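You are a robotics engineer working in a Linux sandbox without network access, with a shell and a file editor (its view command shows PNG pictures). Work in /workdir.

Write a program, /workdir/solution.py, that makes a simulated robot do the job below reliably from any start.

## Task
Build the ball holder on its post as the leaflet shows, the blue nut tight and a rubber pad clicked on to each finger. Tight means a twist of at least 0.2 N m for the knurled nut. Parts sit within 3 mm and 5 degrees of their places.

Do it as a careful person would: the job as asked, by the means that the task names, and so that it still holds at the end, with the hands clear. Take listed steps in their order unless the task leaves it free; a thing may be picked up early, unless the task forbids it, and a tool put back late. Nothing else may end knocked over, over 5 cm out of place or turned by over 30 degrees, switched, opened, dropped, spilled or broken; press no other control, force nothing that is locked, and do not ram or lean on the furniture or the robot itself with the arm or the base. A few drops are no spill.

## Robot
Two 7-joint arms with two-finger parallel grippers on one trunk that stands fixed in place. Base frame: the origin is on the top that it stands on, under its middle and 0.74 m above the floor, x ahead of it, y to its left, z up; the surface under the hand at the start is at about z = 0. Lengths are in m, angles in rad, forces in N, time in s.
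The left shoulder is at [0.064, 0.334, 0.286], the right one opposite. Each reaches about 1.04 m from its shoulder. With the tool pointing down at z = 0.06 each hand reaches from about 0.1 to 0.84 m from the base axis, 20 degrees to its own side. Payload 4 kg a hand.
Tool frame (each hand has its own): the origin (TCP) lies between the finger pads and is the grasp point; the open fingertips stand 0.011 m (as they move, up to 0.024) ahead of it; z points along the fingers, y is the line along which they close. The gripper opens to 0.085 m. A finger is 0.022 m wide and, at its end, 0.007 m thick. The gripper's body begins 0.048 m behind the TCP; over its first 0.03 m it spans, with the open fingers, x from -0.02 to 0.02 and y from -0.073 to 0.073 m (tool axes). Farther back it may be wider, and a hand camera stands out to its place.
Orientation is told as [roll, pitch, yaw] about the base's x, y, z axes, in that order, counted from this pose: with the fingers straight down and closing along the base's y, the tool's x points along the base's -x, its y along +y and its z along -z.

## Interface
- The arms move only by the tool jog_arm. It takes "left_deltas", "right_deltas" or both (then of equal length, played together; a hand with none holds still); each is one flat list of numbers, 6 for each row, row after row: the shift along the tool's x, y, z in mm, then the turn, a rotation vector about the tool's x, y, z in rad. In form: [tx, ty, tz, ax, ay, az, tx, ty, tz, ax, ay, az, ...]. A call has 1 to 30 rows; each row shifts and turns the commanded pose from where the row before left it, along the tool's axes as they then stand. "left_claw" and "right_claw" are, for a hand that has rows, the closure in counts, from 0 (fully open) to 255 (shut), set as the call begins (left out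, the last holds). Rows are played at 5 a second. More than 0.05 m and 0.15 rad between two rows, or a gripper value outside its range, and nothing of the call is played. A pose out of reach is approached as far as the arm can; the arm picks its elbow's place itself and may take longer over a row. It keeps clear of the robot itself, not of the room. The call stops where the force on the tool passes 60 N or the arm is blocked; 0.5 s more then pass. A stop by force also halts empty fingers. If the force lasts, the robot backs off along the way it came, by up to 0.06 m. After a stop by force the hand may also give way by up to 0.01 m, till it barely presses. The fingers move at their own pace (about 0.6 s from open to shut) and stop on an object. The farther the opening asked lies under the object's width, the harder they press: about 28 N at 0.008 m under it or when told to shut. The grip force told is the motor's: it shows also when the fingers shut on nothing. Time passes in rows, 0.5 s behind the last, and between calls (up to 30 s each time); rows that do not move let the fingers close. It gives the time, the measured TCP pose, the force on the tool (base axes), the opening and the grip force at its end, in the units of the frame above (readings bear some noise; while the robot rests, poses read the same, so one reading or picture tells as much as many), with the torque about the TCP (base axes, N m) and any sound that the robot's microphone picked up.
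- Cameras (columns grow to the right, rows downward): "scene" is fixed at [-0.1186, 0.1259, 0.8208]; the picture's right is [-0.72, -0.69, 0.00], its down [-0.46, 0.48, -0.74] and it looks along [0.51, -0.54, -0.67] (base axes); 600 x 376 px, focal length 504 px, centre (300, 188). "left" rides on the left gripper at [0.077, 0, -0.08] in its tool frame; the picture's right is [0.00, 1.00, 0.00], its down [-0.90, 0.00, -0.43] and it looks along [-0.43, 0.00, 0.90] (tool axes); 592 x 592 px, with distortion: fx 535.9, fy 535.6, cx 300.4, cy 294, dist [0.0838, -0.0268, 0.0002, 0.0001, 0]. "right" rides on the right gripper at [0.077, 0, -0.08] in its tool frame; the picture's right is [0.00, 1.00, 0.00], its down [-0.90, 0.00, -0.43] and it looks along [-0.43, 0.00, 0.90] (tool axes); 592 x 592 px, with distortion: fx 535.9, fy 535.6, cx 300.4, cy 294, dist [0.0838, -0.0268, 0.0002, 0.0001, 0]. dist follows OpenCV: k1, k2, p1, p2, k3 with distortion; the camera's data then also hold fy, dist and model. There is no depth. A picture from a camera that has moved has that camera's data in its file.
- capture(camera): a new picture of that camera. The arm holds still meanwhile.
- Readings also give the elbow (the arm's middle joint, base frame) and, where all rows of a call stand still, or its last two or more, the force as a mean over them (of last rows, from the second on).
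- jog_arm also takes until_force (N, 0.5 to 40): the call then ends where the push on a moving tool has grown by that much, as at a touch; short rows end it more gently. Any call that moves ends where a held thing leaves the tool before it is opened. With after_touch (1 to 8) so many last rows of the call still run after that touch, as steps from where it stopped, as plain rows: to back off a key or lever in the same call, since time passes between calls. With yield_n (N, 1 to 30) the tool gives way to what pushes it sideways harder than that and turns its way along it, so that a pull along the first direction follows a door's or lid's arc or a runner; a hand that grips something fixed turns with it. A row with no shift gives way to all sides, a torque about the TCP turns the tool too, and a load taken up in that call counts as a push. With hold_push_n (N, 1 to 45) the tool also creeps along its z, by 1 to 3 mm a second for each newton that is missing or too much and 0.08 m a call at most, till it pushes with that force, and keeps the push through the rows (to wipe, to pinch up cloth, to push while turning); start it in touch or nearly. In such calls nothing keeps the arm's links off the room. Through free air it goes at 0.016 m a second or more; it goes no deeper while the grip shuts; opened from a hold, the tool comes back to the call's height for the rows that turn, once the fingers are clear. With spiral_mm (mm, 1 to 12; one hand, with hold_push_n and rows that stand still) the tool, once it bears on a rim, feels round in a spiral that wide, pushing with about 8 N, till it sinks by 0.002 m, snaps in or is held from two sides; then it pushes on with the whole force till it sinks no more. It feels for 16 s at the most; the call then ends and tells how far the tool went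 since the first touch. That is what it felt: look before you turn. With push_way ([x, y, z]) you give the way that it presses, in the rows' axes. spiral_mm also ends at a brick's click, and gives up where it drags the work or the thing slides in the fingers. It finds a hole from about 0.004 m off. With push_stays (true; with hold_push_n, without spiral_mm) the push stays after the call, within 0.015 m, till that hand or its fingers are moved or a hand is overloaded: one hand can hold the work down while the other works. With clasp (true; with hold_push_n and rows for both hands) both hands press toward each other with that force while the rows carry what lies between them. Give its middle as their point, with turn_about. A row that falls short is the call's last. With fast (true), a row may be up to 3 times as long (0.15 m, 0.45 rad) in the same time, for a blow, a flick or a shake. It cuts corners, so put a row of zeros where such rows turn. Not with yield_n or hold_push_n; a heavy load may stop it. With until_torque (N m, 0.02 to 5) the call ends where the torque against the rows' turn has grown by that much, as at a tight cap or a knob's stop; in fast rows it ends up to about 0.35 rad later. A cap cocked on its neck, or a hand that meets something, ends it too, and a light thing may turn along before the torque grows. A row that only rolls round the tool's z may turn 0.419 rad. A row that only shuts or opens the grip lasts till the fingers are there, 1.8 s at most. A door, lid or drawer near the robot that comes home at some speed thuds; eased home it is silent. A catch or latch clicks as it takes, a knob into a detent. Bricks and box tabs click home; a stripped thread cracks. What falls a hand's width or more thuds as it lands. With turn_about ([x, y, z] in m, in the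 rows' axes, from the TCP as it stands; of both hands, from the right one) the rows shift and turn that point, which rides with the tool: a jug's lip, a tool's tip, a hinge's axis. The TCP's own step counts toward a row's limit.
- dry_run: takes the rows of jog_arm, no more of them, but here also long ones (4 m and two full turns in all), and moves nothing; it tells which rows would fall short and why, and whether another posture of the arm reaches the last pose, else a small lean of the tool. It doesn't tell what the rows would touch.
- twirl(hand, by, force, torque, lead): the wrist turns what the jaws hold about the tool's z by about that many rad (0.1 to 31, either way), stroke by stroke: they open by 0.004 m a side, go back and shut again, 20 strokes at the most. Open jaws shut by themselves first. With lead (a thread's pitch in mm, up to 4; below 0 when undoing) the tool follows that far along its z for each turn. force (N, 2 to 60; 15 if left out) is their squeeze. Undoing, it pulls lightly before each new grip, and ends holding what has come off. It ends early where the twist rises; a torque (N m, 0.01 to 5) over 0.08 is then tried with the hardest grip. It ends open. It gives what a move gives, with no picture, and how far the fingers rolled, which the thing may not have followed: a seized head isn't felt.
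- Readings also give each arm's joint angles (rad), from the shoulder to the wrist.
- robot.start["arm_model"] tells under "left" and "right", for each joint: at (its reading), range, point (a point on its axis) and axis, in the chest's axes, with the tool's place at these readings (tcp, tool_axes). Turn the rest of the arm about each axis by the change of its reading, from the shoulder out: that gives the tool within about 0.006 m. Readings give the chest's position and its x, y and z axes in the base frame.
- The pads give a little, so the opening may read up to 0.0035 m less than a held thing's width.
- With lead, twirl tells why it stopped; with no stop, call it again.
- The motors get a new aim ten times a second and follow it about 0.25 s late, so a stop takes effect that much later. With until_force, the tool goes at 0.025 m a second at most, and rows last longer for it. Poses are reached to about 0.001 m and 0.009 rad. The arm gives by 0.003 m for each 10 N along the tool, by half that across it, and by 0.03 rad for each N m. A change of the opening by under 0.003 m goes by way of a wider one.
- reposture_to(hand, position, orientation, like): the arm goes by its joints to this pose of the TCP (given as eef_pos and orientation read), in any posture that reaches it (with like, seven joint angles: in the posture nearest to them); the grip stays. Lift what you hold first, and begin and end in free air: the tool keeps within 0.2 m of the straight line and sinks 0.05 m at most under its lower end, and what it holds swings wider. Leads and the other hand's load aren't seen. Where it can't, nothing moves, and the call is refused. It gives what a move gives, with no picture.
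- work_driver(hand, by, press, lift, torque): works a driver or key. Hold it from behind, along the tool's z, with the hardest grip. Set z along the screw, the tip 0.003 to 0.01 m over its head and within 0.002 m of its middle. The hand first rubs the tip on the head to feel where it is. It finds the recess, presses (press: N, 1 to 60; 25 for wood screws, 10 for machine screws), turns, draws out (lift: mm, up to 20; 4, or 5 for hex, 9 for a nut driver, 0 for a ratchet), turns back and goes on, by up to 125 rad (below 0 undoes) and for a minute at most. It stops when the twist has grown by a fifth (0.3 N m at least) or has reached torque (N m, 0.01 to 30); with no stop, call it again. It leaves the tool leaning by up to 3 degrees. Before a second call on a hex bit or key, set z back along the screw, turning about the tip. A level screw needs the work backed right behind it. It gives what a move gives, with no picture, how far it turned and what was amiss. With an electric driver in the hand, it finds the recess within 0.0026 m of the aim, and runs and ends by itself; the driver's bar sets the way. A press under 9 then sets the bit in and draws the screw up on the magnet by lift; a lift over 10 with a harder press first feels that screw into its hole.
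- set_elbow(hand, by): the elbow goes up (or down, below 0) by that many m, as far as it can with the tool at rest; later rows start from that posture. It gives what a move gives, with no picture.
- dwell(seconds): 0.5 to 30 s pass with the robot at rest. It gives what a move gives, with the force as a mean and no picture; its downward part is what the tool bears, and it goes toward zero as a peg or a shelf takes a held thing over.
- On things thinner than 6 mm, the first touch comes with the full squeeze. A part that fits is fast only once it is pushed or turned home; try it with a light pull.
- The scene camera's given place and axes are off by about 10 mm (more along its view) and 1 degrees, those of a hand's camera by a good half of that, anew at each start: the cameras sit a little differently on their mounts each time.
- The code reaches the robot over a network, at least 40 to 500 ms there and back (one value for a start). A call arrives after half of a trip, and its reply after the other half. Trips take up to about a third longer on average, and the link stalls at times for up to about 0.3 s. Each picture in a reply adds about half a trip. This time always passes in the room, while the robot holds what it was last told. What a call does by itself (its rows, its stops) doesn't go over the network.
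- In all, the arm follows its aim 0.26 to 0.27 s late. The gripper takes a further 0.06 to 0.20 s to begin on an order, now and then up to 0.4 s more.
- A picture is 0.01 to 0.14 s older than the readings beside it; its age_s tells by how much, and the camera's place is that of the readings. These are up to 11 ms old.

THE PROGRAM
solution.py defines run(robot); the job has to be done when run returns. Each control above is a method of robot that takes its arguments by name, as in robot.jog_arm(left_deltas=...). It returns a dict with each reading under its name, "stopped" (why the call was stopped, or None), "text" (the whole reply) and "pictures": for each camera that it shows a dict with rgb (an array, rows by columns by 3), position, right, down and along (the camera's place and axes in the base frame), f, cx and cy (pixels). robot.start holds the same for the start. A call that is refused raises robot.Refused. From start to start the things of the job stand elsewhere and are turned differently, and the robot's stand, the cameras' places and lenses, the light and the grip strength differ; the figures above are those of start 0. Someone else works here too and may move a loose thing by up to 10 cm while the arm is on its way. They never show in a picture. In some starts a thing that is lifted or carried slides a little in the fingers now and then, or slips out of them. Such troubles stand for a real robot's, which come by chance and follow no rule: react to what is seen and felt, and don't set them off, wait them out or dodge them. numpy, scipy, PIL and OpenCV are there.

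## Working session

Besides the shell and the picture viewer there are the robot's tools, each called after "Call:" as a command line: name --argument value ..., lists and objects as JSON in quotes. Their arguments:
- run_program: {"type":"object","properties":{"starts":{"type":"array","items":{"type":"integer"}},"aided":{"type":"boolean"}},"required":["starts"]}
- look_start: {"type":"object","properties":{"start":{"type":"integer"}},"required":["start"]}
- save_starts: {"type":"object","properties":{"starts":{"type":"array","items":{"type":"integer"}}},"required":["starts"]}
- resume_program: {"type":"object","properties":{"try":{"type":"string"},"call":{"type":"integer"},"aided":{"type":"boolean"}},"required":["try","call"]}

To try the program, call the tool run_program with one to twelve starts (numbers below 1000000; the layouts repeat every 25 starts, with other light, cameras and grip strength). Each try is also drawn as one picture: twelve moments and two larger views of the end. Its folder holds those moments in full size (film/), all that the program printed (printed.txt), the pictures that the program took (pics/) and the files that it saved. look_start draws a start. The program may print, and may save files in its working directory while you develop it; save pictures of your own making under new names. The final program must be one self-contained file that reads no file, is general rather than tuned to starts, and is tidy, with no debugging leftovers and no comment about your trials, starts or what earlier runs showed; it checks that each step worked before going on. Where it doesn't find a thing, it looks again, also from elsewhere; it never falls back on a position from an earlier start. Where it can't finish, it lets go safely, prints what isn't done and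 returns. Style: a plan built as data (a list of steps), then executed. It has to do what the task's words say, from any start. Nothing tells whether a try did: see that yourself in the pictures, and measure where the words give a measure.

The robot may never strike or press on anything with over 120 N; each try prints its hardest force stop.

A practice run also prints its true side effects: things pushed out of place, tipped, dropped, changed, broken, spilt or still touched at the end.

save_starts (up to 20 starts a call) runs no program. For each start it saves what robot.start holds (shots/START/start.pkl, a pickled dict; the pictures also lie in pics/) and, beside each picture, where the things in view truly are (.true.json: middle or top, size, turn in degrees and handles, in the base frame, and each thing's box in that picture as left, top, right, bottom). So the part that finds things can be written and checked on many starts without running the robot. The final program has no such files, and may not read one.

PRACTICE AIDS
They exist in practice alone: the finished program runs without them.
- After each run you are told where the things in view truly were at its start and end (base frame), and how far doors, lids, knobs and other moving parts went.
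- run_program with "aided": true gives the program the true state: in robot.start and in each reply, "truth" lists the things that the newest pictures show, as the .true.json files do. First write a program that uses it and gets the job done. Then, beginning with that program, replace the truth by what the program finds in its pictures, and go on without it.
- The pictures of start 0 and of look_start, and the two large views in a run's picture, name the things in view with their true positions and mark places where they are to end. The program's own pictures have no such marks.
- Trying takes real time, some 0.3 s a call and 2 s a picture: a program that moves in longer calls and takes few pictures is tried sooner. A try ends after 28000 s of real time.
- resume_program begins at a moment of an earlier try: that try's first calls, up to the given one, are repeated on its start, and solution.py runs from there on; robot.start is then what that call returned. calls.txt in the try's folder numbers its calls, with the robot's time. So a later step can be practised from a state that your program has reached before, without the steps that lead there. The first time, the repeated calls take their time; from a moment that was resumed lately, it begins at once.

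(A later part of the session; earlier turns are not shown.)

```bash
cd /workdir; cat src/f_cell.py src/z_plan.py dev.py build.py
```

```text
# ---------------------------------------------------------------- finding things

WANTED = {STAND.name: 2, HUB.name: 1, FINGER.name: 6, DISC.name: 1, NUT.name: 1, PAD.name: 6}
LEAST_SUPPORT = 0.6
OVERVIEW = [(-130, 280), (130, 280), (130, 0), (-130, 0), (-130, -280), (130, -280)]
SECOND_LOOKS = [(0, -430), (-220, -350), (-220, -120), (0, -140), (200, -140), (200, 140), (0, 140), (-220, 120),
                (-220, 350), (0, 400)]
# How far a part that is built in may be shifted and turned from where it was last known.
SEAT_PLAY = {HUB.name: (0.3, 0.3, 1, 0, 0, 0.05), FINGER.name: (0.3, 0.3, 1, 0.01, 0.02, 0.04),
             DISC.name: (0.5, 0.5, 2, 0, 0, 0), NUT.name: (0.2, 0.2, 5, 0, 0, 0), PAD.name: (1, 1, 1, 0, 0, 0)}


class Cell:
    """The robot and all that is known about its bench."""

    def __init__(self, robot):
        self.robot, self.readings = robot, robot.start
        self.hands = [Hand(self, "right"), Hand(self, "left")]
        self.active = self.hands[1]
        self.workers = []
        self.things = []

    @property
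    def post(self):
        return self.fitted(POST)[0]

    def fitted(self, kind):
        return [thing for thing in self.things if thing.kind is kind and thing.is_fitted]

    def loose(self, kind):
        return [thing for thing in self.things if thing.kind is kind and not thing.is_fitted]

    def others(self, *but):
        return [thing for thing in self.things if thing not in but]

    def solids(self, ignore=()):
        around = placed(SURROUNDINGS + ([] if self.fitted(LEAFLET) else [ANY_LEAFLET]), shift(*at(self.post.pose)))
        return CAMERA_POLE + around + [solid for thing in self.others(*ignore) for solid in thing.solids]


def look_at(hands, target, distance, lean=0.0, yaw=None, aside=0.0):
    """Look at the target with one of the hands, as near to that lean and yaw as can be."""
    leans, sides, yaws = grid([0, 0.25, 0.5, 0.75], angles(6), angles(12))
    leans, sides, yaws = (a[(leans > 0) | (sides == 0)] for a in (leans, sides, yaws))
    cameras = shift(*target) @ rz(sides) @ ry(leans) @ rz(yaws - sides) @ DOWN @ shift(aside, abs(aside) / 2, -distance)
    costs = 6 * np.abs(leans - lean) + (0 if yaw is None else 3 * np.abs(wrapped(yaws - yaw)))
    way = cheapest(hand.ways_to(cameras @ inv(hand.mount), costs) for hand in hands)
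    way.hand.travel(way.posture)
    way.hand.jog(STILL, None if way.hand.load else FULL_OPENING)
    return way.hand, way.hand.look()


def best_match(view, skyline, kind, guesses, spread, slop=4.0, frame=None):
    found = max((match(view, skyline, kind, guess, spread, frame, slop) for guess in guesses), key=lambda m: m.support)
    return match(view, skyline, kind, found.pose, spread, frame, 1.5)


def posts_in(view, centre, span):
    skyline = view.skyline()
    found = [best_match(view, skyline, POST, guesses[:2], (5, 5, 10, 0.02, 0.02, 0.2))
             for guesses in spot(view, skyline, POST, centre, span, 0.3)]
    return sorted((m for m in found if m.support > 0.45 and norm(at(m.pose)) > 140), key=lambda m: -m.support)


def find_post(cell):
    """Find the post roughly, and give each arm a place to rest."""
    picture = cell.robot.capture(camera="scene")["pictures"]["scene"]
    found = posts_in(View(picture, told_pose(picture)), (300, -200), 550)
    for hand in cell.hands:
        found = found or posts_in(hand.look(), at(hand.tool), 450)
    if not found:
        for hand in cell.hands:
            hand.glide(shift(-40, -50 * hand.arm.sign, 30) @ hand.tool, until_force=10)
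        raise Setback("the post is not in view")
    cell.things = [Thing(POST, levelled(found[0].pose, 0), True)]
    for hand in cell.hands[::-1]:
        side = cell.post.pose[1, 3] - 430 * hand.arm.sign
        side = min(side, -330) if hand.side == "right" else max(side, 330)
        x, y, yaw = grid([200, 280, 360], side + hand.arm.sign * np.array([-40, 0, 60, 250]), angles(8))
        hand.rest = cheapest([hand.ways_to(shift(x, y, 400) @ rz(yaw) @ DOWN, np.abs(y - side) / 40)]).posture
        if hand is cell.active:
            hand.travel(hand.rest)
    log("post", at(cell.post.pose), found[0].support)


def calibrate(cell, hand):
    """Find where the hand's camera truly sits, and the post with it, from several views of the plate."""
    views, tools, sights = [], [], []
    yaw = None
    for distance, lean, aside in ((330, 0, 0), (310, 0, 85), (190, 0.25, 0), (310, 0, -85), (220, 0.5, 0), (180, 0, 0)):
        _, view = look_at([hand], at(cell.post.pose), distance, lean, yaw, aside)
        if yaw is None:
            yaw, turning = yaw_of(view.pose @ DOWN), -np.sign(hand.posture[6]) * hand.arm.sign
        yaw += 0.7 * turning
        found = posts_in(view, at(cell.post.pose), 130)
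        if found:
            views.append(view)
            tools.append(hand.tool)
            sights.append(found[0])
            if len(views) == 1 and not cell.workers:
                cell.post.pose = levelled(found[0].pose, 0)
        log("calib", hand.side, distance, hand.posture, found and (at(found[0].pose), found[0].support))
    if len(views) < 4:
        raise Setback("the plate was not seen often enough")

    def plate_from(tool, numbers):
        return inv(tool @ hand.mount @ nudge(numbers[:6])) @ shift(*numbers[6:8], 0) @ cell.post.pose @ rz(numbers[8])

    def misses(numbers):
        corners = POST.pieces[0].points
        return np.ravel([view.pixels(carry(plate_from(tool, numbers), corners)) - view.project(carry(m.pose, corners))
                         for view, tool, m in zip(views, tools, sights)])

    rough = least_squares(misses, np.zeros(9), loss="soft_l1", x_scale="jac").x
    fine, support, _ = fit_outlines(
        [(view, view.skyline(), POST, lambda n, tool=tool: plate_from(tool, rough + n)) for view, tool in zip(views, tools)],
        (3, 3, 3, 0.01, 0.01, 0.01, 3, 3, 0.02), (5, 4, 3, 2.5, 2.5))
    numbers = rough + fine
    log("calibrated", hand.side, numbers * [1, 1, 1, 1e3, 1e3, 1e3, 1, 1, 1e3], fine[:3], support)
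    if support < 0.6:
        raise Setback("the views of the plate do not agree")
    hand.mount = hand.mount @ nudge(numbers[:6])
    hand.mat = np.median([view.mat for view in views], 0)
    cell.post.pose = shift(*numbers[6:8], 0) @ cell.post.pose @ rz(numbers[8])
    log("post", at(cell.post.pose), yaw_of(cell.post.pose) / DEG)
    cell.workers.append(hand)


def calibrate_cameras(cell):
    """Calibrate each hand that can work at the post."""
    for hand in cell.hands:
        above = raised(cell.post.pose, 150) @ rz(angles(4)) @ DOWN
        if hand not in cell.workers and (slack(hand.arm.solve(above)) > 0.15).any():
            calibrate(cell, hand)


def leaflet_in(views, post):
    """The leaflet's pose: where its white border and the bench beside it show best."""
    def rim(out):
        foot = np.c_[np.full(17, -max(out, 0)), np.linspace(-200, 200, 17), np.zeros(17)]
        sides = np.c_[np.zeros(16), np.repeat([-210 - out, 210 + out], 8), np.tile(np.linspace(10, 150, 8), 2)]
        return np.vstack([foot + max(-out, 0) * LEAFLET_FACE[:3, 2], carry(LEAFLET_FACE, sides)])

    points, signs = np.vstack([rim(-7), rim(10)]), np.repeat([1, -1], 33)
    charts = [cv2.blur(view.likeness(LEAFLET) + 1, (7, 7)) * (view.skyline() < 0) for view in views]
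    best = shift(*(at(post.pose) + [250, 0, 0]))
    for dx, dy, dyaw in ((80, 180, 0.35), (10, 20, 0.05)):
        x, y, yaw = grid(np.linspace(-dx, dx, 17), np.linspace(-dy, dy, 25), np.linspace(-dyaw, dyaw, 15))
        poses = best @ shift(x, y, 0) @ rz(yaw)
        scores = sum(sample(chart, view.project(carry(poses, points))) @ signs for chart, view in zip(charts, views))
        best = poses[scores.argmax()]
    return best if scores.max() > 25 else None


def loose_match(cell, view, skyline, kind, guesses, slop):
    """Fit a part that lies about. A finger may lie any way up, with its belly on the bench or propped up."""
    if kind is not FINGER:
        return best_match(view, skyline, kind, guesses, FLAT, slop)
    props = [solid for thing in cell.loose(STAND) + [cell.post] for solid in thing.solids]
    if len(guesses) == 1:
        guesses = guesses[0] @ SPINDLE @ rz(np.array([0, -20, 20]) * DEG) @ inv(SPINDLE)
    is_propped = clearance(carry_balls(guesses[0], balls_of(FINGER)), props) < 4
    if not is_propped:
        rays = at(view.pose) - at(guesses @ BELLY)
        guesses = shift(*(rays.T * (BELLY_RADIUS - at(guesses @ BELLY)[:, 2]) / rays[:, 2])) @ guesses
    return best_match(view, skyline, kind, guesses, (5, 5, 3 if is_propped else 0, 0.15, 0.15, 0.15), slop)


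def sightings(cell, view, kind, known, span):
    """The parts of a kind around the middle of a view, best first."""
    skyline = view.skyline(cell.others(*known))
    centre = at(view.pose) - view.pose[:3, 2] * view.pose[2, 3] / min(view.pose[2, 2], -0.5)
    found = [loose_match(cell, view, skyline, kind, thing.pose[None], 3) for thing in known]
    for guesses in spot(view, np.where(skyline > 25, skyline, 0), kind, centre, span):
        middle = Thing(kind, guesses[0]).middle
        if not any(m.support > 0.88 and norm(Thing(kind, m.pose).middle - middle) < 12 for m in found):
            ray = at(view.pose) - middle
            floor = sample(skyline, view.project(middle[None])[None])[0, 0].clip(0, STAND_HEIGHT) * (kind is not STAND)
            found.append(loose_match(cell, view, skyline, kind, shift(*(ray * floor / ray[2])) @ guesses, 4))
    return found[:len(known)], sorted(found, key=lambda m: -m.support * min(m.seen + 0.2, 1))


def notice(cell, view, span=300):
    """Bring what is known about the loose parts up to date with a view."""
    for kind in (KINDS[name] for name in WANTED):
        known = [t for t in cell.loose(kind) if view.holds(view.project(t.middle[None]), -20).all()
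                 and all(t is not hand.load for hand in cell.hands)]
        checks, found = sightings(cell, view, kind, known, span)
        gone = [t for t, m in zip(known, checks) if m.seen > 0.75 and m.support < LEAST_SUPPORT]
        taken = []
        for m in found:
            middle, distance = Thing(kind, m.pose).middle, apart(view.pose, m.pose) / max(m.seen, 0.01)
            if m.support < LEAST_SUPPORT or m.seen < 0.55 or any(norm(middle - other) < 19 for other in taken):
                continue
            taken.append(middle)
            same = [t for t in cell.loose(kind) if norm(t.middle - middle) < 19]
            if not same and is_on_bench(cell, middle, gone):
                same = sorted(gone, key=lambda t: norm(t.middle - middle)) or [Thing(kind, m.pose)]
                cell.things = cell.others(same[0]) + same[:1]
                log("new", kind.name, middle, m.support, m.seen, len(gone))
            if same and (same[0] in gone or distance < 1.2 * same[0].seen_from):
                same[0].pose, same[0].seen_from = m.pose, distance
                gone = [t for t in gone if t is not same[0]]
        cell.things = cell.others(*gone)
        if gone:  # dev
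            log("gone", kind.name, [t.middle for t in gone])


def is_on_bench(cell, middle, ignore):
    """Whether a sighting lies on this station's bench, and not inside something else."""
    return clearance(np.r_[middle, 0][None], cell.solids(ignore)) > 0 and abs(middle[1] - cell.post.pose[1, 3]) < 540


def missing(cell):
    counts = Counter(thing.kind.name for thing in cell.things)
    return [name for name, count in WANTED.items() if counts[name] < count]


def bench_views(cell, places, distance, lean=0.0):
    """Views of places, given from the post; places that cannot be looked at are left out."""
    for x, y in at(cell.post.pose)[:2] + np.array(places):
        try:
            yield look_at(cell.workers, (max(x, 130), y, 0), distance, lean)[1]
        except Setback as setback:
            log("no view of", x, y, setback)
            continue


def search(cell, places, distance, lean=0.0):
    """Look at one place after another as long as a part is missing."""
    for place in places:
        for view in bench_views(cell, [place], distance, lean) if missing(cell) else ():
            notice(cell, view)


def survey(cell):
    """Look the bench over for the leaflet and the parts, and again from elsewhere for any that is missing."""
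    views = list(bench_views(cell, OVERVIEW, 450))
    leaflet = None if cell.fitted(LEAFLET) else leaflet_in(views, cell.post)
    if leaflet is not None:
        cell.things.append(Thing(LEAFLET, leaflet, True))
    for view in views:
        notice(cell, view)
    search(cell, SECOND_LOOKS, 380, 0.25)
    log("survey", Counter(thing.kind.name for thing in cell.things))


def confirm(hand, thing):
    """See that a part sits where it was built in, if need be from elsewhere, and note how it sits."""
    cell, view = hand.cell, hand.look()
    for lean in (0.25, 0.5, None):
        above = [other for other in cell.others(thing) if other.kind is not POST and other.middle[2] > thing.middle[2] - 5]
        found = match(view, view.skyline(above), thing.kind, thing.pose, SEAT_PLAY[thing.kind.name], thing.pose)
        log("confirm", thing.kind.name, found.support, found.seen, step_of(inv(thing.pose) @ found.pose) * [1, 1, 1, 57, 57, 57], err(Thing(thing.kind, found.pose)))
        if found.support > 0.4 and found.seen > 0.35:
            return found.pose
        if lean:
            _, view = look_at(cell.workers, thing.middle, 200, lean)
    cell.things.remove(thing)
    raise Setback(f"the {thing.kind.name} does not sit in its place")


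# ---------------------------------------------------------------- the plan

Step = namedtuple("Step", "name action tries")

PLAN = [
    Step("find the post", find_post, 3),
    Step("calibrate the cameras", calibrate_cameras, 3),
    Step("find the parts", survey, 3),
    Step("clear the space round the post", tidy, 8),
    Step("put the hub on the post", partial(build_in, HUB, mount_hub), 8),
    Step("put the six fingers in the hub", partial(build_in, FINGER, mount_finger), 16),
    Step("put the disc on the fingers' heels", partial(build_in, DISC, mount_disc), 8),
    Step("screw the nut tight", tighten_nut, 8),
    Step("see that the fingers are clamped in their places", partial(inspect, kind=FINGER), 1),
    Step("click a pad on to each finger", partial(build_in, PAD, mount_pad), 16),
    Step("take the hands away", stand_clear, 3),
]


def recover(cell):
    """Back the working hand off, put down what it holds, and look for what has gone missing."""
    hand = cell.active
    here = (at(hand.tool) - at(cell.post.pose))[:2] if cell.workers else None
    if hand.load:
        if hand.load.pose[2, 3] < 120:
            hand.glide(raised(hand.tool, 30), stride=5, until_force=20)
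        lay_down(hand, with_drop(free_places(cell, hand.load, hand.taken_from)))
    else:
        hand.jog(STILL, hand.opening + 4)
        hand.glide(backed(hand.tool, RETREAT), until_force=GUARD)
    if cell.fitted(LEAFLET):
        search(cell, [here] + OVERVIEW, 420)


def carry_out(cell, step):
    """Try a step till it has worked; returns what stood in the way if it never did."""
    trouble = None
    for _ in range(step.tries):
        try:
            if trouble:
                recover(cell)
            step.action(cell)
            snapshot(cell, step.name)  # dev
            return None
        except (Setback, cell.robot.Refused) as setback:
            trouble = setback
            log("SETBACK", step.name, repr(setback))
    return trouble


def run(robot):
    cv2.setNumThreads(1)
    cell = Cell(robot)
    for number, step in enumerate(PLAN):
        trouble = carry_out(cell, step)
        if trouble:
            print(f"Stopped, as {trouble}. Not done: {'; '.join(step.name for step in PLAN[number:])}.")
            return
    print("The ball holder is built.")


# ---- dev only
import os, time, pickle, traceback
np.set_printoptions(precision=2, suppress=True, linewidth=200)
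DEV = dict(calls=0, clock=0, views=[], last=None, t0=time.time())
def _fmt(a):
    if isinstance(a, (float, np.floating)): return '%.2f' % a
    if isinstance(a, (tuple, list)): return '(' + ', '.join(map(_fmt, a)) + ')'
    return str(a)
def log(*a):
    with open('log.txt', 'a') as f: f.write('[%d %.0f] ' % (DEV['calls'], DEV['clock']) + ' '.join(map(_fmt, a)) + '\n')
def record(hand, view):
    r = DEV['last']; p = {k: v for k, v in r['pictures'][hand.side].items() if k != 'rgb'}
    with open('views.pkl', 'ab') as f:
        pickle.dump(dict(call=DEV['calls'], side=hand.side, pic=p, tool=hand.tool, mount=hand.mount, opening=hand.opening, mat=hand.mat,
                         truth=r.get('truth'), hold=hand.hold if hand.load else None, load=hand.load.kind.name if hand.load else None,
                         things=[(t.kind.name, t.pose, t.is_fitted) for t in hand.cell.things]), f)
def err(thing):
    t = DEV.get('truth') or []; t = t['things'] if isinstance(t, dict) else t
    pose = thing.pose; name = thing.kind.name
    c = carry(pose, [[31.85, 0, 17.5] if thing.kind is FINGER else [0, 0, points_of(thing.kind)[:, 2].max() / 2]])[0]
    t = [x for x in t if name in x['name'] and 'centre' in x]
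    if not t: return 'E-'
    T = min(t, key=lambda x: norm(np.array(x['centre']) * 1000 - c))
    return 'E%s' % np.round(np.r_[c - np.array(T['centre']) * 1000, wrapped(yaw_of(pose) - T['yaw'] * DEG) / DEG if thing.kind in (FINGER, HUB) else 0, tilt_of(pose) / DEG - T['tilt']], 1)
def snapshot(cell, name):
    for_hand = lambda h: dict(mount=h.mount, rest=h.rest, mat=h.mat, load=h.load and cell.things.index(h.load), hold=h.hold, held_width=h.held_width, grips=getattr(h, 'grips', None) and tuple(h.grips))
    state = dict(things=[dict(t.__dict__, kind=t.kind.name) for t in cell.things], hands=[for_hand(h) for h in cell.hands],
                 active=cell.hands.index(cell.active), workers=[cell.hands.index(h) for h in cell.workers], calls=DEV['calls'], name=name,
                 readings={k: v for k, v in cell.readings.items() if k != 'pictures'})
    pickle.dump(state, open('state_%d.pkl' % DEV['calls'], 'wb')); log('== snapshot', name)
def restore(robot, path):
    state = pickle.load(open(path, 'rb')); own = robot.start
    robot.start = pickle.load(open('/workdir/shots/0/start.pkl', 'rb')); cell = Cell(robot)
    cell.readings = own if 'left_eef_pos' in own else state['readings']
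    for d in state['things']:
        t = Thing(None, None); t.__dict__.update(d); t.kind = KINDS.get(d['kind'], LEAFLET); cell.things.append(t)
    for h, d in zip(cell.hands, state['hands']):
        h.__dict__.update(d); h.load = None if d['load'] is None else cell.things[d['load']]
        if d.get('grips'): h.grips = Grips(*d['grips'])
    cell.active = cell.hands[state['active']]; cell.workers = [cell.hands[i] for i in state['workers']]; DEV['calls'] = state['calls']
    return cell, state['name']
class Proxy:
    def __init__(s, r): s._r = r; s.start = r.start; s.Refused = r.Refused
    def __getattr__(s, name):
        f = getattr(s._r, name)
        def call(**k):
            DEV['calls'] += 1
            try: r = f(**k)
            except s.Refused as e:
                q = DEV['last'] and DEV['last'].get(k.get('hand', 'left') + '_joint angles')
                log('REFUSED', name, k.get('hand'), np.array(k.get('like', 0)), 'from', q, e); DEV['calls'] -= 1; raise
            DEV['last'] = r; DEV['truth'] = r.get('truth') or DEV.get('truth'); DEV['clock'] = r.get('clock', DEV['clock'])
            with open('trace.txt', 'a') as o:
                h = k.get('hand') or k.get('camera') or ('left' if 'left_deltas' in k else 'right')
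                kk = {a: (np.reshape(b, (-1, 6)).sum(0).round(2).tolist() + [len(b) // 6] if a.endswith('deltas') else np.round(b, 3).tolist() if isinstance(b, list) else b) for a, b in k.items() if a not in ('like', 'hand')}
                o.write('[%d %.1f] %s %s' % (DEV['calls'], DEV['clock'], name, kk))
                if h + '_eef_pos' in r:
                    o.write(' -> %s w%.1f F%s M%s' % (np.array(r[h + '_eef_pos']) * 1000, r[h + '_width'] * 1000, r.get(h + '_mean force', r[h + '_wrist_force']), r[h + '_moment']))
                    if 'like' in k: o.write(' dq%.2f' % np.abs(np.array(k['like']) - r[h + '_joint angles']).max())
                    o.write(' ' + ' | '.join(l for l in r['text'].split('\n') if l and not l.startswith(('left_', 'right_', 'chest', 'clock', 'truth')))[:400])
                o.write('\n')
            return r
        return call
_run = run
def run(robot):
    c0 = time.process_time()
    try: _run(Proxy(robot))
    except Exception:
        log(traceback.format_exc()); print(traceback.format_exc()[-600:])
    print('t', DEV['clock'], 'cpu %.0f' % (time.process_time() - c0), 'calls', DEV['calls'])
"""build.py dev [extra.py] | final"""
import glob,sys,re
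s=''.join(open(f).read() for f in sorted(glob.glob('/workdir/src/*.py')))
if sys.argv[1]=='dev':
    for f in sys.argv[2:]: s+='\n\n'+open(f).read()
    s+=open('/workdir/dev.py').read()
else:
    s=''.join(l for l in s.splitlines(True) if not(l.strip().startswith('log(') or l.rstrip().endswith('# dev')))
compile(s,'solution.py','exec'); open('/workdir/solution.py','w').write(s); print(len(s.splitlines()),'lines')
```

```bash
cd /workdir; cat src/g_handling.py src/h_steps.py
```

```text
# ---------------------------------------------------------------- taking and placing

HOVER, RETREAT = 80.0, 40.0
LEANS = range(-45, 46, 15)
# How far a part may shift and turn between the jaws, along the tool's axes.
SLIDE = (2, 0.3, 2, 0.003, 0.1, 0.01)

# Tool poses in a part's frame and their costs, the part's width there, and the play beside each open jaw.
Grips = namedtuple("Grips", "tools costs width play")
# Poses that a part may be put in, their costs, and from how high it is lowered.
Places = namedtuple("Places", "poses costs rise")

# For each round part: its width, the height where the jaws meet it, and the height of their tips.
ROUND = {HUB.name: (58, 18, 9), DISC.name: (45, 7, 1.8), NUT.name: (27, 12, 3), PAD.name: (21, 11, 2)}


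def round_grips(thing, leans=(0,)):
    """Grips across a round part from above."""
    width, height, lowest = ROUND[thing.kind.name]
    lean, yaw = grid(np.array(leans) * DEG, angles(24))
    depth = (height - lowest - 5 * np.abs(np.sin(lean))) / np.cos(lean)
    tools = shift(0, 0, height) @ rz(yaw) @ ry(lean) @ DOWN @ shift(6 * np.sign(lean), 0, depth - tip_reach(width))
    return Grips(tools, 3 * np.abs(lean), width, 6)


def cross_grips(thing, axis=BELLY, width=BELLY_WIDTH, offsets=(0,)):
    """Grips across a length that lies about level; offsets move the jaws along it."""
    up = (thing.pose @ axis)[2, :2]
    lean, roll, flip, offset = grid(np.array(LEANS) * DEG, np.array([-15, 0, 15]) * DEG, [0, PI], offsets)
    tools = (axis @ rz(np.arctan2(up[1], up[0]) + roll) @ ry(-PI / 2 - lean)
             @ shift((offset - 4 * np.sign(lean)).clip(-8, 8), 0, 5.5 - tip_reach(width)) @ rz(PI - flip))
    jaws = np.vstack([jaw_balls(width + 2), jaw_balls(width + 10)])
    short = (0.8 - clearance(carry_balls(thing.pose @ tools, jaws), [BENCH_TOP])).clip(0, 2.5)
    tools = inv(thing.pose) @ raised(thing.pose @ tools, short)
    costs = 1.5 * np.abs(lean) + 1.5 * np.abs(roll) + 0.4 * flip + 0.3 * short + np.abs(offset) / 8
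    return Grips(tools, np.where(clearance(carry_balls(tools, jaws), thing.kind.solids) > 0, costs, np.inf), width, 5)


def loose_grips(kind):
    """The ways of gripping a part that only has to be moved, the surest first."""
    if kind is not FINGER:
        return [partial(round_grips, leans=LEANS)]
    return [partial(cross_grips, axis=axis, width=width, offsets=(0, -8, 8))
            for axis, width in ((BELLY, BELLY_WIDTH), (TENON, 9.6), (PEG @ shift(0, 0, 4.5), 7.8))]


def contact_of(tool, opening):
    return tool @ shift(0, 0, tip_reach(opening) - 6)


def gripper_balls(grips):
    return np.vstack([BODY_BALLS, jaw_balls(grips.width), jaw_balls(grips.width + 2 * grips.play)])


def placing_ways(hand, thing, hold, grips, places, start=None, ease=0.0):
    tools = places.poses @ inv(hold)
    return hand.ways([raised(tools, places.rise), tools, backed(tools, RETREAT)], places.costs, gripper_balls(grips),
                     [thing], start, ease)


def taking_ways(hand, thing, grips, places):
    """The ways to take a thing so that it can be put in one of the places, cheapest first."""
    tools, onward, ways = thing.pose @ grips.tools, {}, []
    costs = grips.costs - 3 * is_before(hand, tools)
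    for way in hand.ways([backed(tools, HOVER), tools], costs, gripper_balls(grips), [thing]):
        if len(ways) >= 4 and way.cost > ways[0].cost:
            break
        if way.number not in onward:
            hold = inv(grips.tools[way.number])
            onward[way.number] = next(placing_ways(hand, thing, hold, grips, places, way.posture), None)
            if onward[way.number]:
                ways.append(way._replace(cost=way.cost + onward[way.number].cost))
    return sorted(ways, key=lambda way: way.cost)


def is_before(hand, tools):
    """Which of these tool poses lie straight ahead of the hand."""
    steps = inv(hand.tool) @ backed(tools, HOVER)
    return (norm(at(steps)) < 14) & (np.trace(steps, axis1=1, axis2=2) > 2 + 2 * np.cos(0.17))


def take(cell, thing, grips_for, places):
    """Take a thing so that it can be put in one of the places; returns the hand."""
    looked = None
    for _ in range(5):
        grips = grips_for(thing)
        way = cheapest(taking_ways(hand, thing, grips, places) for hand in cell.workers)
        hand, tools, before = way.hand, thing.pose @ grips.tools, thing.pose
        if hand is looked and is_before(hand, tools)[way.number]:
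            grasp(hand, thing, tools[way.number], grips)
            return hand
        hand.travel(way.posture)
        hand.jog(STILL, FULL_OPENING)
        looked = hand
        if not thing.is_fitted:
            thing.seen_from = np.inf
            notice(cell, hand.look(), 130)
            log("take", thing.kind.name, hand.side, thing.middle, thing.seen_from, step_of(inv(before) @ thing.pose), way.cost, way.number, err(thing))
            if thing.seen_from == np.inf:
                cell.things = cell.others(thing)
                raise Setback(f"the {thing.kind.name} is not where it was")
    raise Setback(f"the {thing.kind.name} is seen differently each time")


def grasp(hand, thing, goal, grips):
    """Close the jaws on a thing, lift it, and check that it came along."""
    opening = grips.width + 2 * grips.play
    hand.glide(backed(goal, 50), opening)
    hand.settle(goal, until_force=GUARD)
    hand.jog(STILL, 0)
    log("grasp", thing.kind.name, hand.opening, hand.read("wrist_force"))
    if not -3.5 < hand.opening - grips.width < 2.5:
        hand.jog(STILL, opening)
        raise Setback(f"the jaws did not close on the {thing.kind.name}")
    off_centre = (inv(hand.tool) @ contact_of(goal, grips.width))[1, 3]
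    hand.load, hand.hold = thing, shift(0, -off_centre, 0) @ inv(hand.tool) @ thing.pose
    hand.grips, hand.held_width, hand.taken_from = grips, hand.opening, thing.pose
    hand.glide(raised(goal, 8))
    hand.glide(backed(raised(goal, 8), 35))
    measure_hold(hand, hand.look())


def measure_hold(hand, view):
    """Correct how the load lies in the jaws, if a view shows that it has slid, swung or rolled there."""
    thing, contact = hand.load, contact_of(hand.tool, hand.held_width)
    others = [t for t in hand.cell.others(thing) if t.kind is thing.kind]
    skyline = np.where(view.skyline(others) > -99, 999, view.skyline(hand.cell.fitted(HUB)))
    best = match(view, skyline, thing.kind, thing.pose, np.array(SLIDE) / 8, contact, 0.5)._replace(pose=thing.pose)
    if best.seen < 0.25:
        log("hold unseen", best.seen)
        return
    supports = [best.support]  # dev
    for swings, sinks in (([0, -6, 6], [0, 5]), ([0, -15, 15, -30, 30, -45, 45], [0, 8, 16])):
        swing, sink = grid(swings, sinks)
        guesses = raised(contact @ ry(swing * DEG) @ inv(contact) @ thing.pose, -sink)
        slid = best_match(view, skyline, thing.kind, guesses, SLIDE, frame=contact)
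        supports.append(slid.support)  # dev
        if slid.seen > 0.25 and slid.support > best.support + (0.03 if thing.kind is FINGER else 0.12):
            best = slid
        if best.support > 0.5:
            break
    if hand.grips.width == BELLY_WIDTH:
        guesses = best.pose @ SPINDLE @ rz(np.array([0, -12, 12]) * DEG) @ inv(SPINDLE)
        rolled = best_match(view, skyline, FINGER, guesses, (2, 0.3, 2, 0.1, 0.1, 0.1), 2, contact)
        supports.append(rolled.support)  # dev
        if rolled.support > min(max(best.support + 0.02, 0.85), best.support + 0.3):
            best = rolled
    log("hold", thing.kind.name, supports, best.seen, step_of(inv(contact) @ best.pose @ inv(thing.pose) @ contact) * [1, 1, 1, 57, 57, 57], err(Thing(thing.kind, best.pose)))
    if best.support < 0.3:
        raise Unrecognised(f"the {thing.kind.name} does not lie in the jaws as it was taken")
    thing.pose, hand.hold = best.pose, inv(hand.tool) @ best.pose


def bring_over(hand, places):
    """Carry the load above the best of the places; returns its number."""
    way = cheapest([chain.from_iterable(placing_ways(hand, hand.load, hand.hold, hand.grips, places, ease=ease)
                                        for ease in (0, 1, 2))])
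    hand.travel(way.posture)
    log("carry", way.number, way.cost, hand.posture)
    return way.number


def look_at_load(hand):
    hand.jog(STILL)
    view = hand.look()
    measure_hold(hand, view)
    return view


def tool_for(hand, place, above=0.0):
    """The tool's pose that puts the load that high above a place."""
    return raised(place, above) @ inv(hand.hold)


def height_over(hand, place):
    return hand.load.pose[2, 3] - place[2, 3]


def release(hand):
    """Let go of the load and draw back."""
    thing, hand.load = hand.load, None
    hand.jog(STILL, hand.held_width + 2 * hand.grips.play + 1)
    hand.glide(backed(hand.tool, RETREAT), stride=6, until_force=GUARD)
    return thing


def is_on_edge(finger_pose):
    """Whether a finger's plane stands upright, where it cannot be gripped firmly enough to be plugged in."""
    return abs(finger_pose[2, 1]) < 0.7


def ways_to_lie(kind, pose):
    """The poses in which to lay down a part that was taken in that pose; a finger on edge is tipped over."""
    if kind is not FINGER:
        return np.eye(4)[None]
    if is_on_edge(pose):
        return np.array([grounded(kind, rx(roll * DEG) @ ry(93 * DEG) @ inv(BELLY)) for roll in (-28, 28)])
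    return (shift(10, 0, BELLY_RADIUS) @ ry(84.5 * DEG) @ rz(np.copysign(94 * DEG, pose[2, 1])) @ inv(BELLY))[None]


def free_places(cell, thing, taken_from=None):
    """Open spots on the bench, away from the post, where a thing can be laid down."""
    post = at(cell.post.pose)
    x, y = grid(post[0] + np.arange(-180, 181, 30), post[1] + np.arange(-360, 361, 30))
    column = np.array([[0, 0, 0, 50 if thing.kind is FINGER else 25], [0, 0, 170, 80]], float)
    solids = cell.solids([thing]) + [solid for hand in cell.hands for solid in hand.column]
    room = clearance(carry_balls(shift(x, y, 0), column), solids)
    cost = np.hypot(x - thing.middle[0], y - thing.middle[1]) / 100 - room / 15
    cost[(room < 5) | (np.hypot(x - post[0], y - post[1]) < 160) | (x < 140)] = np.inf
    spots, costs = [], []
    while np.isfinite(cost.min()) and len(spots) < 16:
        spots.append(shift(x[cost.argmin()], y[cost.argmin()], 0))
        costs.append(cost.min())
        cost[np.hypot(x - spots[-1][0, 3], y - spots[-1][1, 3]) < 50] = np.inf
    lying = ways_to_lie(thing.kind, thing.pose if taken_from is None else taken_from)
    lying = (rz(angles(8))[:, None] @ lying).reshape(-1, 4, 4)
    return Places((np.array(spots)[:, None] @ lying).reshape(-1, 4, 4), np.repeat(costs, len(lying)), 40)


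def with_drop(places):
    """The places, and the same a little higher for jaws that reach down past their load."""
    heights = np.array([0, 3, 8])
    poses = raised(places.poses, heights[:, None]).reshape(-1, 4, 4)
    return Places(poses, (places.costs + heights[:, None] / 2).ravel(), places.rise)


def lay_down(hand, places):
    """Put the load down on the bench; if it lands on something, a second spot is tried."""
    thing = hand.load
    for is_last_try in (False, True):
        place = places.poses[bring_over(hand, places)]
        with suppress(Unrecognised):
            look_at_load(hand)
        if not hand.jog(hand.rows_to(tool_for(hand, place, 5), 25) + STILL, until_force=GUARD) or is_last_try:
            break
        hand.glide(raised(hand.tool, 30))
        places = places._replace(costs=np.where(apart(places.poses, place) < 90, 50, places.costs))
    hand.press(height_over(hand, place) + 20, 1, 2)
    log("relay", thing.kind.name, thing.middle, height_over(hand, place))
    release(hand)
    thing.pose, thing.is_fitted, thing.seen_from = grounded(thing.kind, place), False, np.inf
    thing.times_moved += 1
    hand.glide(backed(hand.tool, HOVER - RETREAT), FULL_OPENING, until_force=GUARD)
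    notice(hand.cell, hand.look(), 130)


def can_take(cell, thing, grips_for, places):
    return any(taking_ways(hand, thing, grips_for(thing), places) for hand in cell.workers)


def relay(cell, thing, spots):
    """Move a thing to one of these open spots; returns whether there was a way."""
    spots = with_drop(spots)
    for grips_for in loose_grips(thing.kind):
        if can_take(cell, thing, grips_for, spots):
            lay_down(take(cell, thing, grips_for, spots), spots)
            return True
    return False


def handy_places(cell, thing, grips_for, places):
    """The open spots from which a thing could be taken to one of the places."""
    spots = free_places(cell, thing)
    grips = grips_for(Thing(thing.kind, spots.poses[0]))
    costs = np.full(len(spots.poses), np.inf)
    for hand in cell.workers:
        onward = [next(placing_ways(hand, thing, inv(tool), grips, places), None) for tool in grips.tools]
        onward = grips.costs + [way.cost if way else np.inf for way in onward]
        best = np.argsort(onward)[:8]
        tools = (spots.poses[:, None] @ grips.tools[best]).reshape(-1, 4, 4)
        ways = hand.ways([backed(tools, HOVER), tools], (spots.costs[:, None] + onward[best]).ravel(),
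                         gripper_balls(grips), [thing], hand.rest)
        for way in islice(ways, 600):
            costs[way.number // 8] = min(costs[way.number // 8], way.cost)
    return spots._replace(costs=costs)


def fetch(cell, kind, grips_for, places):
    """Take one of the loose parts of a kind; one that cannot be taken where it lies is first moved."""
    if not cell.loose(kind):
        survey(cell)
    things = sorted(cell.loose(kind), key=lambda thing: apart(thing.pose, cell.post.pose))
    if not things:
        raise Setback(f"no {kind.name} is to be found")
    for thing in things:
        if can_take(cell, thing, grips_for, places):
            return take(cell, thing, grips_for, places)
    for thing in things:
        if relay(cell, thing, handy_places(cell, thing, grips_for, places)):
            return take(cell, thing, grips_for, places)
    raise OutOfReach(f"no {kind.name} can be brought to its place")


# ---------------------------------------------------------------- the assembly steps

NUT_START, NUT_TORQUE, THREAD_PITCH = STUD_TOP - 2.5, 0.35, 1.25


def insert(hand, places, depth, force, short=2.0):
    """Lower the load into a seat that it enters from that depth above, till it is less than short from home.

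    The places are the ways that it is tried in turn; the one that worked is returned.
    """
    for place in places:
        hand.settle(tool_for(hand, place, depth + 3), until_force=GUARD)
        hand.press(8, 0.6, 2.5)
        log("touch", height_over(hand, place) - depth)
        if height_over(hand, place) < depth - 3:
            hand.press(height_over(hand, place) + 7, 1, force)
            log("seat", height_over(hand, place), hand.has_heard_snap)
        if height_over(hand, place) > short:
            hand.feel_round(4, force)
            log("spiral", step_of(inv(place) @ hand.load.pose) * [1, 1, 1, 57, 57, 57], hand.has_heard_snap, (hand.cell.readings["stopped"] or "")[25:90])
        if height_over(hand, place) < short:
            return place
        hand.glide(raised(hand.tool, depth + 8 - height_over(hand, place)), stride=5, until_force=20)
        look_at_load(hand)
    raise Setback(f"the {hand.load.kind.name} does not go in")


def leave_in(hand, place):
    """Let go of the load in its place; returns how it is then seen to sit."""
    hand.load.is_fitted, hand.load.pose = True, place
    return confirm(hand, release(hand))


def tidy(cell):
    """Move the small parts away that the built holder would overhang, and tip over the fingers that lie on edge."""
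    def untidy():
        return [thing for kind in (FINGER, DISC, NUT, PAD) for thing in cell.loose(kind) if thing.times_moved < 4
                if norm((thing.middle - at(cell.post.pose))[:2]) < 140 or (kind is FINGER and is_on_edge(thing.pose))]

    for _ in range(20):
        if not any(relay(cell, thing, free_places(cell, thing)) for thing in untidy()):
            break


def mount_hub(cell):
    places = Places(cell.post.pose @ shift(0, 0, COLLAR_TOP) @ rz(angles(6) + PI / 6), np.zeros(6), 75)
    hand = fetch(cell, HUB, round_grips, places)
    place = places.poses[bring_over(hand, places)]
    look_at_load(hand)
    hand.settle(tool_for(hand, place, STUD_TOP - COLLAR_TOP + 4))
    place = insert(hand, place @ rz(np.array([0, 4, -4, 0, 30]) * DEG), HEX_TOP - COLLAR_TOP, 10)
    seen = leave_in(hand, place)
    cell.fitted(HUB)[0].pose = shift(*at(place)) @ rz(yaw_of(seen))


def heel_grips(finger):
    tools = shift(7, 0, 1) @ rz(np.array([PI, 0])) @ DOWN @ shift(0, 0, -tip_reach(10))
    return Grips(tools, np.array([0, 1]), 10.4, 2)


def socket_grips(finger):
    """Grips across the belly that close along the finger's plane, so that a push on the tenon cannot swing it."""
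    grips = cross_grips(finger)
    steepness, skew = -grips.tools[:, 2, 2], np.abs(grips.tools[:, 1, 1])
    return grips._replace(costs=grips.costs + np.where((steepness > 0) & (skew < 0.4), 2 - 2 * steepness + 4 * skew, np.inf))


def socket_places(cell):
    sockets = [socket for socket in cell.fitted(HUB)[0].pose @ SOCKETS
               if all(apart(socket, finger.pose) > 15 for finger in cell.fitted(FINGER))]
    return Places(np.array(sockets), np.zeros(len(sockets)), 50)


def plug_in(hand, places):
    """Put the finger that the hand holds in one of the sockets."""
    place = places.poses[bring_over(hand, places)]
    look_at_load(hand)
    log("skew", inv(hand.hold)[1, 1], "hub", err(hand.cell.fitted(HUB)[0]))
    insert(hand, place @ rz(np.array([0, 0, 2, -2]) * DEG), TENON_LENGTH, 5, 3.5)
    look_at_load(hand)
    if height_over(hand, place) > 6 or tilt_of(hand.load.pose) > 0.2:
        raise Setback("the finger has swung in the jaws")
    leave_in(hand, place @ SAG)


def vacate_socket(cell):
    """Move a finger on by its heel, from a socket that the next finger can be brought to."""
    places = socket_places(cell)
    for finger in cell.fitted(FINGER):
        cell.things.remove(finger)
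        socket = Places((finger.pose @ inv(SAG))[None], np.zeros(1), places.rise)
        is_useful = any(np.isfinite(handy_places(cell, thing, socket_grips, socket).costs).any()
                        for thing in cell.loose(FINGER))
        cell.things.append(finger)
        if is_useful and can_take(cell, finger, heel_grips, places):
            return plug_in(take(cell, finger, heel_grips, places), places)
    raise Setback("no socket can be reached")


def mount_finger(cell):
    try:
        hand = fetch(cell, FINGER, socket_grips, socket_places(cell))
    except OutOfReach:
        vacate_socket(cell)
        hand = fetch(cell, FINGER, socket_grips, socket_places(cell))
    plug_in(hand, socket_places(cell))


def stud_places(cell, height):
    return Places(levelled(cell.post.pose, height) @ rz(angles(24)), np.zeros(24), 130 - height)


def mount_disc(cell):
    places = stud_places(cell, DISC_SEAT)
    hand = fetch(cell, DISC, round_grips, places)
    place = places.poses[bring_over(hand, places)]
    look_at_load(hand)
    insert(hand, [place] * 3, STUD_TOP - DISC_SEAT, 12)
    leave_in(hand, place)


def twirl(hand):
    """Give the nut some turns; returns whether its twist rose to the torque asked for."""
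    stopped = hand.order("twirl", hand=hand.side, by=20, torque=NUT_TORQUE, lead=THREAD_PITCH)
    log("twirl", stopped, at(hand.tool))
    hand.glide(backed(hand.tool, RETREAT), until_force=GUARD)
    return "torque" in (stopped or "")


def start_nut(cell):
    """Set the nut on the stud and turn it on to the thread."""
    places = stud_places(cell, NUT_START)
    hand = fetch(cell, NUT, round_grips, places)
    place = places.poses[bring_over(hand, places)]
    look_at_load(hand)
    insert(hand, [place] * 3, 2.5, 3, 1.2)
    nut, hand.load = hand.load, None
    nut.is_fitted, nut.pose = True, raised(place, -4)
    twirl(hand)


def tighten_nut(cell):
    """Turn the nut till it is down on the disc and tight."""
    if not cell.fitted(NUT):
        start_nut(cell)
    nut, is_tight = cell.fitted(NUT)[0], False
    grips = round_grips(nut)
    for _ in range(7):
        nut.pose = levelled(nut.pose, max(confirm(cell.active, nut)[2, 3], NUT_SEAT))
        if is_tight and nut.pose[2, 3] < NUT_SEAT + 2:
            return
        tools = nut.pose @ grips.tools
        way = cheapest(hand.ways([backed(tools, RETREAT), tools], grips.costs, gripper_balls(grips), [nut, cell.post])
                       for hand in cell.workers)
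        way.hand.travel(way.posture)
        way.hand.jog(STILL, grips.width + 2 * grips.play)
        way.hand.settle(tools[way.number], until_force=GUARD)
        is_tight = twirl(way.hand)
        nut.pose = levelled(nut.pose, max(nut.pose[2, 3] - 3, NUT_SEAT))
    raise Setback("the nut does not come tight on the disc")


def mount_pad(cell):
    bare = [finger for finger in cell.fitted(FINGER)
            if all(apart(finger.pose @ PEG, pad.pose) > 15 for pad in cell.fitted(PAD))]
    poses = np.array([shift(*at(finger.pose @ PEG)) @ rz(angles(12)) for finger in bare]).reshape(-1, 4, 4)
    places = Places(poses, np.zeros(len(poses)), 35)
    hand = fetch(cell, PAD, round_grips, places)
    number = bring_over(hand, places)
    finger, view = bare[number // 12], look_at_load(hand)
    found = match(view, view.skyline([hand.load]), FINGER, finger.pose, SEAT_PLAY[FINGER.name], finger.pose)
    log("peg", found.support, found.seen, step_of(inv(finger.pose) @ found.pose) * [1, 1, 1, 57, 57, 57], err(Thing(FINGER, found.pose)))
    if found.support > 0.5:
        finger.pose = found.pose
    place = shift(*at(finger.pose @ PEG)) @ rz(yaw_of(poses[number]))
    hand.has_heard_snap = False
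    insert(hand, [place] * 3, PEG_LENGTH, 15, 4)
    for force in (22, 30):
        if not hand.has_heard_snap:
            hand.press(12, 1, force)
            log("again", height_over(hand, place), hand.has_heard_snap)
    if not hand.has_heard_snap:
        raise Setback("the pad does not click on")
    leave_in(hand, place)


def inspect(cell, kind):
    """Look down on the holder and see that each part of a kind is in its place."""
    look_at(cell.workers, at(raised(cell.post.pose, 90)), 230)
    for thing in cell.fitted(kind):
        pose = confirm(cell.active, thing)
        if kind is FINGER:
            thing.pose = pose


def build_in(kind, mount, cell):
    """Mount the parts of a kind one by one till all are seen in their places."""
    while len(cell.fitted(kind)) < WANTED[kind.name]:
        tidy(cell)
        mount(cell)
        snapshot(cell, kind.name)  # dev
    inspect(cell, kind)


def stand_clear(cell):
    hand = cell.active
    hand.travel(hand.rest)
```

```bash
cd /workdir; cat L.sh; cat t34.py; cat x1.py | head -50; ls runs | tail -12; ./L.sh 020_start5 303 316 log 220; ./L.sh 020_start5 305 316 trace 260; ./L.sh 020_start2 216 226 log 220;  ./L.sh 020_start2 216 226 trace 260
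```

```text
#!/bin/bash
# L.sh run from to log|trace [width]
awk -v a=$2 -v b=$3 '{n=substr($1,2)+0} n>=a&&n<=b' /workdir/runs/$1/${4:-log}.txt | grep -v snapshot | sed 's/ [a-z]* joints allow[^|]*\]//; s/left_deltas\|right_deltas/d/; s/holder finger/fing/; s/the force on the tool changed.*/FORCE/; s/  */ /g' | cut -c1-${5:-200}
from lib import *
def test(run,k,lift):
    D=bycall(run); d=D[k]; v=mkview(d)
    things=[Thing(KINDS.get(n,LEAFLET),p,f) for n,p,f in d['things']]
    hub=[t for t in things if t.kind is HUB][0]
    load=min((t for t in things if t.kind is FINGER),key=lambda t:apart(t.pose,d['tool']@d['hold']))
    sk=v.skyline([load])
    out=[]
    for h in np.r_[0,np.linspace(0.4,1,4)*lift]:
        m=match(v,sk,HUB,raised(hub.pose,h),(0.5,0.5,2,0.02,0.02,0.05),raised(hub.pose,h)); out+=[m.support,m.pose[2,3]-34]
    print(run,k,np.array(out),[round(x['centre'][2]*1000)-47 for x in truths(d,'hub')])
test('020_start5',309,21); test('020_start5',302,13)
for k in (261,269,276,284): test('020_start21',k,15)
test('020_start6',395,11)
ks=sorted(bycall('020_start2')); test('020_start2',[k for k in ks if k>217][0],23)
for run,c in (('0',284),('2',362),('21',246),('21',326),('21',403),('21',472),('4',256),('5',389),('6',329),('6',381)):
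    D=bycall('020_start'+run); test('020_start'+run,min(k for k in D if k>c),43)
def txt(hand): return ' | '.join(l for l in hand.cell.readings['text'].split('\n') if l and not l.startswith(('left', 'right', 'chest', 'clock', 'truth')))[:260]
def run(robot):
    cv2.setNumThreads(1)
    cell, name = restore(robot, '/workdir/runs/018_start2/state_171.pkl'); cell.blocked = []
    while True:
        try:
            hand = fetch(cell, FINGER, socket_grips, socket_places(cell)); places = socket_places(cell)
            number, view = carry_to(hand, places); break
        except Setback as e:
            log(repr(e)); recover(cell)
    place = places.poses[number]
    def rel(): return step_of(inv(place) @ hand.load.pose) * [1, 1, 1, 57, 57, 57]
    def down(): return (-hand.tool[2, :3]).tolist()
    def move(v): return np.r_[np.asarray(v, float) @ hand.tool[:3, :3], 0, 0, 0]
    def start(o):
        hand.glide(tool_for(hand, place @ shift(*o, 0), TENON_LENGTH + 3)); hand.press(6.5, 0.5, 2.5); log('touch', o, rel())
    def leave():
        hand.glide(raised(hand.tool, TENON_LENGTH + 5 - height_over(hand, place)), stride=5); measure_hold(hand, hand.look())
    log('closing axis in finger', inv(hand.hold)[:3, 1], 'approach', inv(hand.hold)[:3, 2])
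    for o in ((-2, 0), (-1, 0), (0, 0), (1, 0), (0, 1), (0, 2), (0, -1)):
        start(o)
        for _ in range(2):
            hand.jog([move([0, 0, -1.2])] + STILL * 4); log('  push', rel(), hand.read('wrist_force') @ place[:3, :3])
        leave()
    for o in ((0, 0), (2, 0), (0, -2)):
        start(o); t = DEV['clock']
        rows = []; P = np.array([[(0.3 + 2.2 * k / 24) * f(k * 0.9) for f in (np.cos, np.sin)] + [0] for k in range(25)] + [[0, 0, 0]])
        hand.jog([move(v) for v in np.diff(np.vstack([np.zeros(3), P]), axis=0)] + STILL * 3, hold_push_n=3, push_way=down())
        log('  wiggle', rel(), hand.read('wrist_force') @ place[:3, :3], DEV['clock'] - t, txt(hand)); measure_hold(hand, hand.look())
        leave()
    for o in ((0, 0), (2, 0), (0, -2)):
        start(o); t = DEV['clock']
        hand.jog(STILL * 3, hold_push_n=4, push_way=down(), spiral_mm=4)
        log('  spiral', rel(), hand.read('wrist_force') @ place[:3, :3], DEV['clock'] - t, txt(hand)); measure_hold(hand, hand.look())
        leave()
018_start5
018_start6
018_start7
019_start2
020_start0
020_start1
020_start2
020_start21
020_start3
020_start4
020_start5
020_start6
[305 571] touch -0.60
[306 584] spiral [ 1.03 4.18 6.02 -0.7 1.75 -0.44] False and): it sank and bears again, or is held from two sides; the com
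[309 586] hold fing (0.10, 0.18, 0.31, 0.25) 0.26 [ 7.09 6.27 1.95 -0.04 32.57 0.2 ] E[ 9.9 2.6 -8.9 -23.3 13.5]
[310 589] SETBACK put the six fingers in the hub Setback('the hand met something: stopped in row 4 (right hand): the arm was blocked (hand on something outside); the commanded pose is now the measured one')
[313 598] carry 4 1.28 [ 0.61 0.55 0. 2.18 0.04 0.81 -0.71]
[315 598] hold fing (0.15, 0.25, 0.25, 0.23) 0.87 [-1.85 -0.01 -3.02 0.02 -4.51 0.17] E[ 8.6 -5.7 4.5 0.5 12.7]
[305 570.6] jog_arm {'d': [4.06, 6.26, 2.89, -0.0, 0.0, 0.0, 14], 'until_force': 2.5} -> [333.7 -42.9 108.2] w20.5 F[0.3, -0.3, 0.1] M[0.05, 0.04, 0.02] | stopped in row 11 (right hand): FORCE
[306 583.9] jog_arm {'d': [0.0, 0.0, 0.0, 0.0, 0.0, 0.0, 3], 'hold_push_n': 5, 'push_way': [0.508, 0.783, 0.36], 'spiral_mm': 4} -> [337.6 -45.2 94. ] w20.5 F[0.18, -0.33, 4.19] M[0.04, -0.02, 0.02] | the right tool went since the first touch: [0.0037, -0.0023
[307 585.7] jog_arm {'d': [-10.16, -16.97, -7.27, 0.0, -0.0, -0.0, 6], 'until_force': 20} -> [337.6 -45. 115. ] w20.5 F[-0.4, -0.1, -1.6] M[-0.06, -0.03, -0.01]
[308 586.5] jog_arm {'d': [0.0, 0.0, 0.0, 0.0, 0.0, 0.0, 1]} -> [337.5 -45. 114.7] w20.5 F[0.06, -0.13, -1.5] M[-0.11, -0.03, -0.01]
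[309 586.5] capture {'camera': 'right'}
[310 588.8] jog_arm {'d': [7.79, -5.81, -0.29, -0.04, -0.6, 0.02, 8], 'until_force': 5.0} -> [340.5 -40.3 119.2] w20.5 F[0.8, -0.3, -0.3] M[0.03, -0.02, 0.0] right hand out of reach, approached as far as the arm can: row 4 (row 4: joint 6 at its end (1 is at t
[311 590.8] jog_arm {'d': [-16.44, -24.0, -7.34, -0.0, 0.0, 0.0, 7], 'until_force': 20} -> [340.9 -39.9 148.6] w20.5 F[-0.2, -0.3, 0.9] M[0.01, 0.0, 0.01] | stops so far: 1
[312 594.9] reposture_to {'position': [0.264, -0.152, 0.182], 'orientation': [0.194, -0.574, -3.055]} -> [ 263.2 -151.7 182.3] w20.5 F[-0.1, -0.6, -0.5] M[-0.02, -0.02, -0.03] dq0.01 stops so far: 1
[313 597.5] reposture_to {'position': [0.249, -0.208, 0.071], 'orientation': [0.285, -0.29, 3.029]} -> [ 248.8 -208.3 71. ] w20.5 F[0.4, -0.7, -0.5] M[0.03, 0.0, 0.03] dq0.01 stops so far: 1
[314 598.3] jog_arm {'d': [0.0, 0.0, 0.0, 0.0, 0.0, 0.0, 1]} -> [ 248.8 -208. 70.9] w20.5 F[-0.23, -0.31, -0.44] M[-0.01, 0.02, 0.05] | stops so far: 1
[315 598.3] capture {'camera': 'right'}
[316 601.4] jog_arm {'d': [10.24, -9.4, 32.13, -0.0, -0.0, -0.0, 3], 'until_force': 5.0} -> [ 249. -207.6 36.3] w20.5 F[0.2, 0.3, 2.0] M[-0.01, -0.11, -0.02] | stops so far: 1
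[216 402] touch -0.26
[217 410] spiral [ 2.74 -1.98 4.15 -0.61 0.94 -0.87] False and): it sank and bears again, or is held from two sides; the com
[220 413] hold fing (0.17, 0.70, 0.71) 0.88 [ 0.09 -0.16 0.18 0.21 3.76 -4.07] E[ 0.2 -1.1 -0.3 0. 0.6]
[223 420] touch -2.73
[224 439] spiral [ 0.81 -4.83 -1.1 -1.09 1.22 2.94] False 
[226 440] hold fing (0.31, 0.70, 0.73) 0.70 [-1. -0.01 0.63 0.05 5.16 -1.5 ] E[-0.8 0.1 -0.7 2.2 0.7]
[216 401.7] jog_arm {'d': [4.17, 6.64, 1.6, -0.0, -0.0, 0.0, 14], 'until_force': 2.5} -> [270.1 -30.8 105.8] w21.1 F[0.3, 0.0, 0.5] M[0.08, -0.03, 0.0] | stopped in row 10 (right hand): FORCE
[217 410.5] jog_arm {'d': [0.0, 0.0, 0.0, 0.0, 0.0, 0.0, 3], 'hold_push_n': 5, 'push_way': [0.519, 0.831, 0.198], 'spiral_mm': 4} -> [266.1 -30.3 90.3] w20.7 F[0.05, -0.59, 3.75] M[0.01, 0.03, 0.0] | the right tool went since the first touch: [-0.0038, 0.0005,
[218 412.4] jog_arm {'d': [-11.72, -19.27, -4.26, -0.0, 0.0, -0.0, 6], 'until_force': 20} -> [266.5 -31.2 113.6] w20.7 F[0.2, 0.6, -0.6] M[-0.04, 0.04, 0.01]
[219 413.3] jog_arm {'d': [0.0, 0.0, 0.0, 0.0, 0.0, 0.0, 1]} -> [266.5 -31.2 113.4] w20.7 F[-0.06, -0.1, -0.69] M[-0.03, 0.05, -0.02]
[220 413.3] capture {'camera': 'right'}
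[221 415.3] jog_arm {'d': [6.62, 1.63, -0.04, -0.02, -0.07, 0.08, 3], 'until_force': 5.0} -> [271.8 -30.1 108.6] w20.7 F[1.0, -1.8, -0.5] M[-0.07, -0.05, -0.04]
[222 416.5] jog_arm {'d': [-0.3, 0.3, -0.12, 0.0, -0.0, 0.0, 2], 'until_force': 5.0} -> [271.4 -30.1 108.7] w20.7 F[2.4, -0.5, -0.7] M[-0.11, -0.03, -0.12]
[223 419.9] jog_arm {'d': [4.74, 6.31, 1.3, -0.0, 0.0, 0.0, 14], 'until_force': 2.5} -> [270.5 -30.6 102.5] w20.7 F[1.0, 0.4, -0.6] M[-0.01, -0.05, -0.04] | stopped in row 14 (right hand): FORCE
[224 439.2] jog_arm {'d': [0.0, 0.0, 0.0, 0.0, 0.0, 0.0, 3], 'hold_push_n': 5, 'push_way': [0.588, 0.793, 0.161], 'spiral_mm': 4} -> [270. -28.8 84. ] w20.7 F[0.57, 0.62, 4.21] M[0.08, 0.08, 0.16] | the right tool went since the first touch: [-0.0003, 0.0015, 
[225 440.2] jog_arm {'d': [0.0, 0.0, 0.0, 0.0, 0.0, 0.0, 1]} -> [270. -28.7 84. ] w20.7 F[-5.85, -4.36, 6.84] M[0.07, 0.09, 0.15]
[226 440.2] capture {'camera': 'right'}
```

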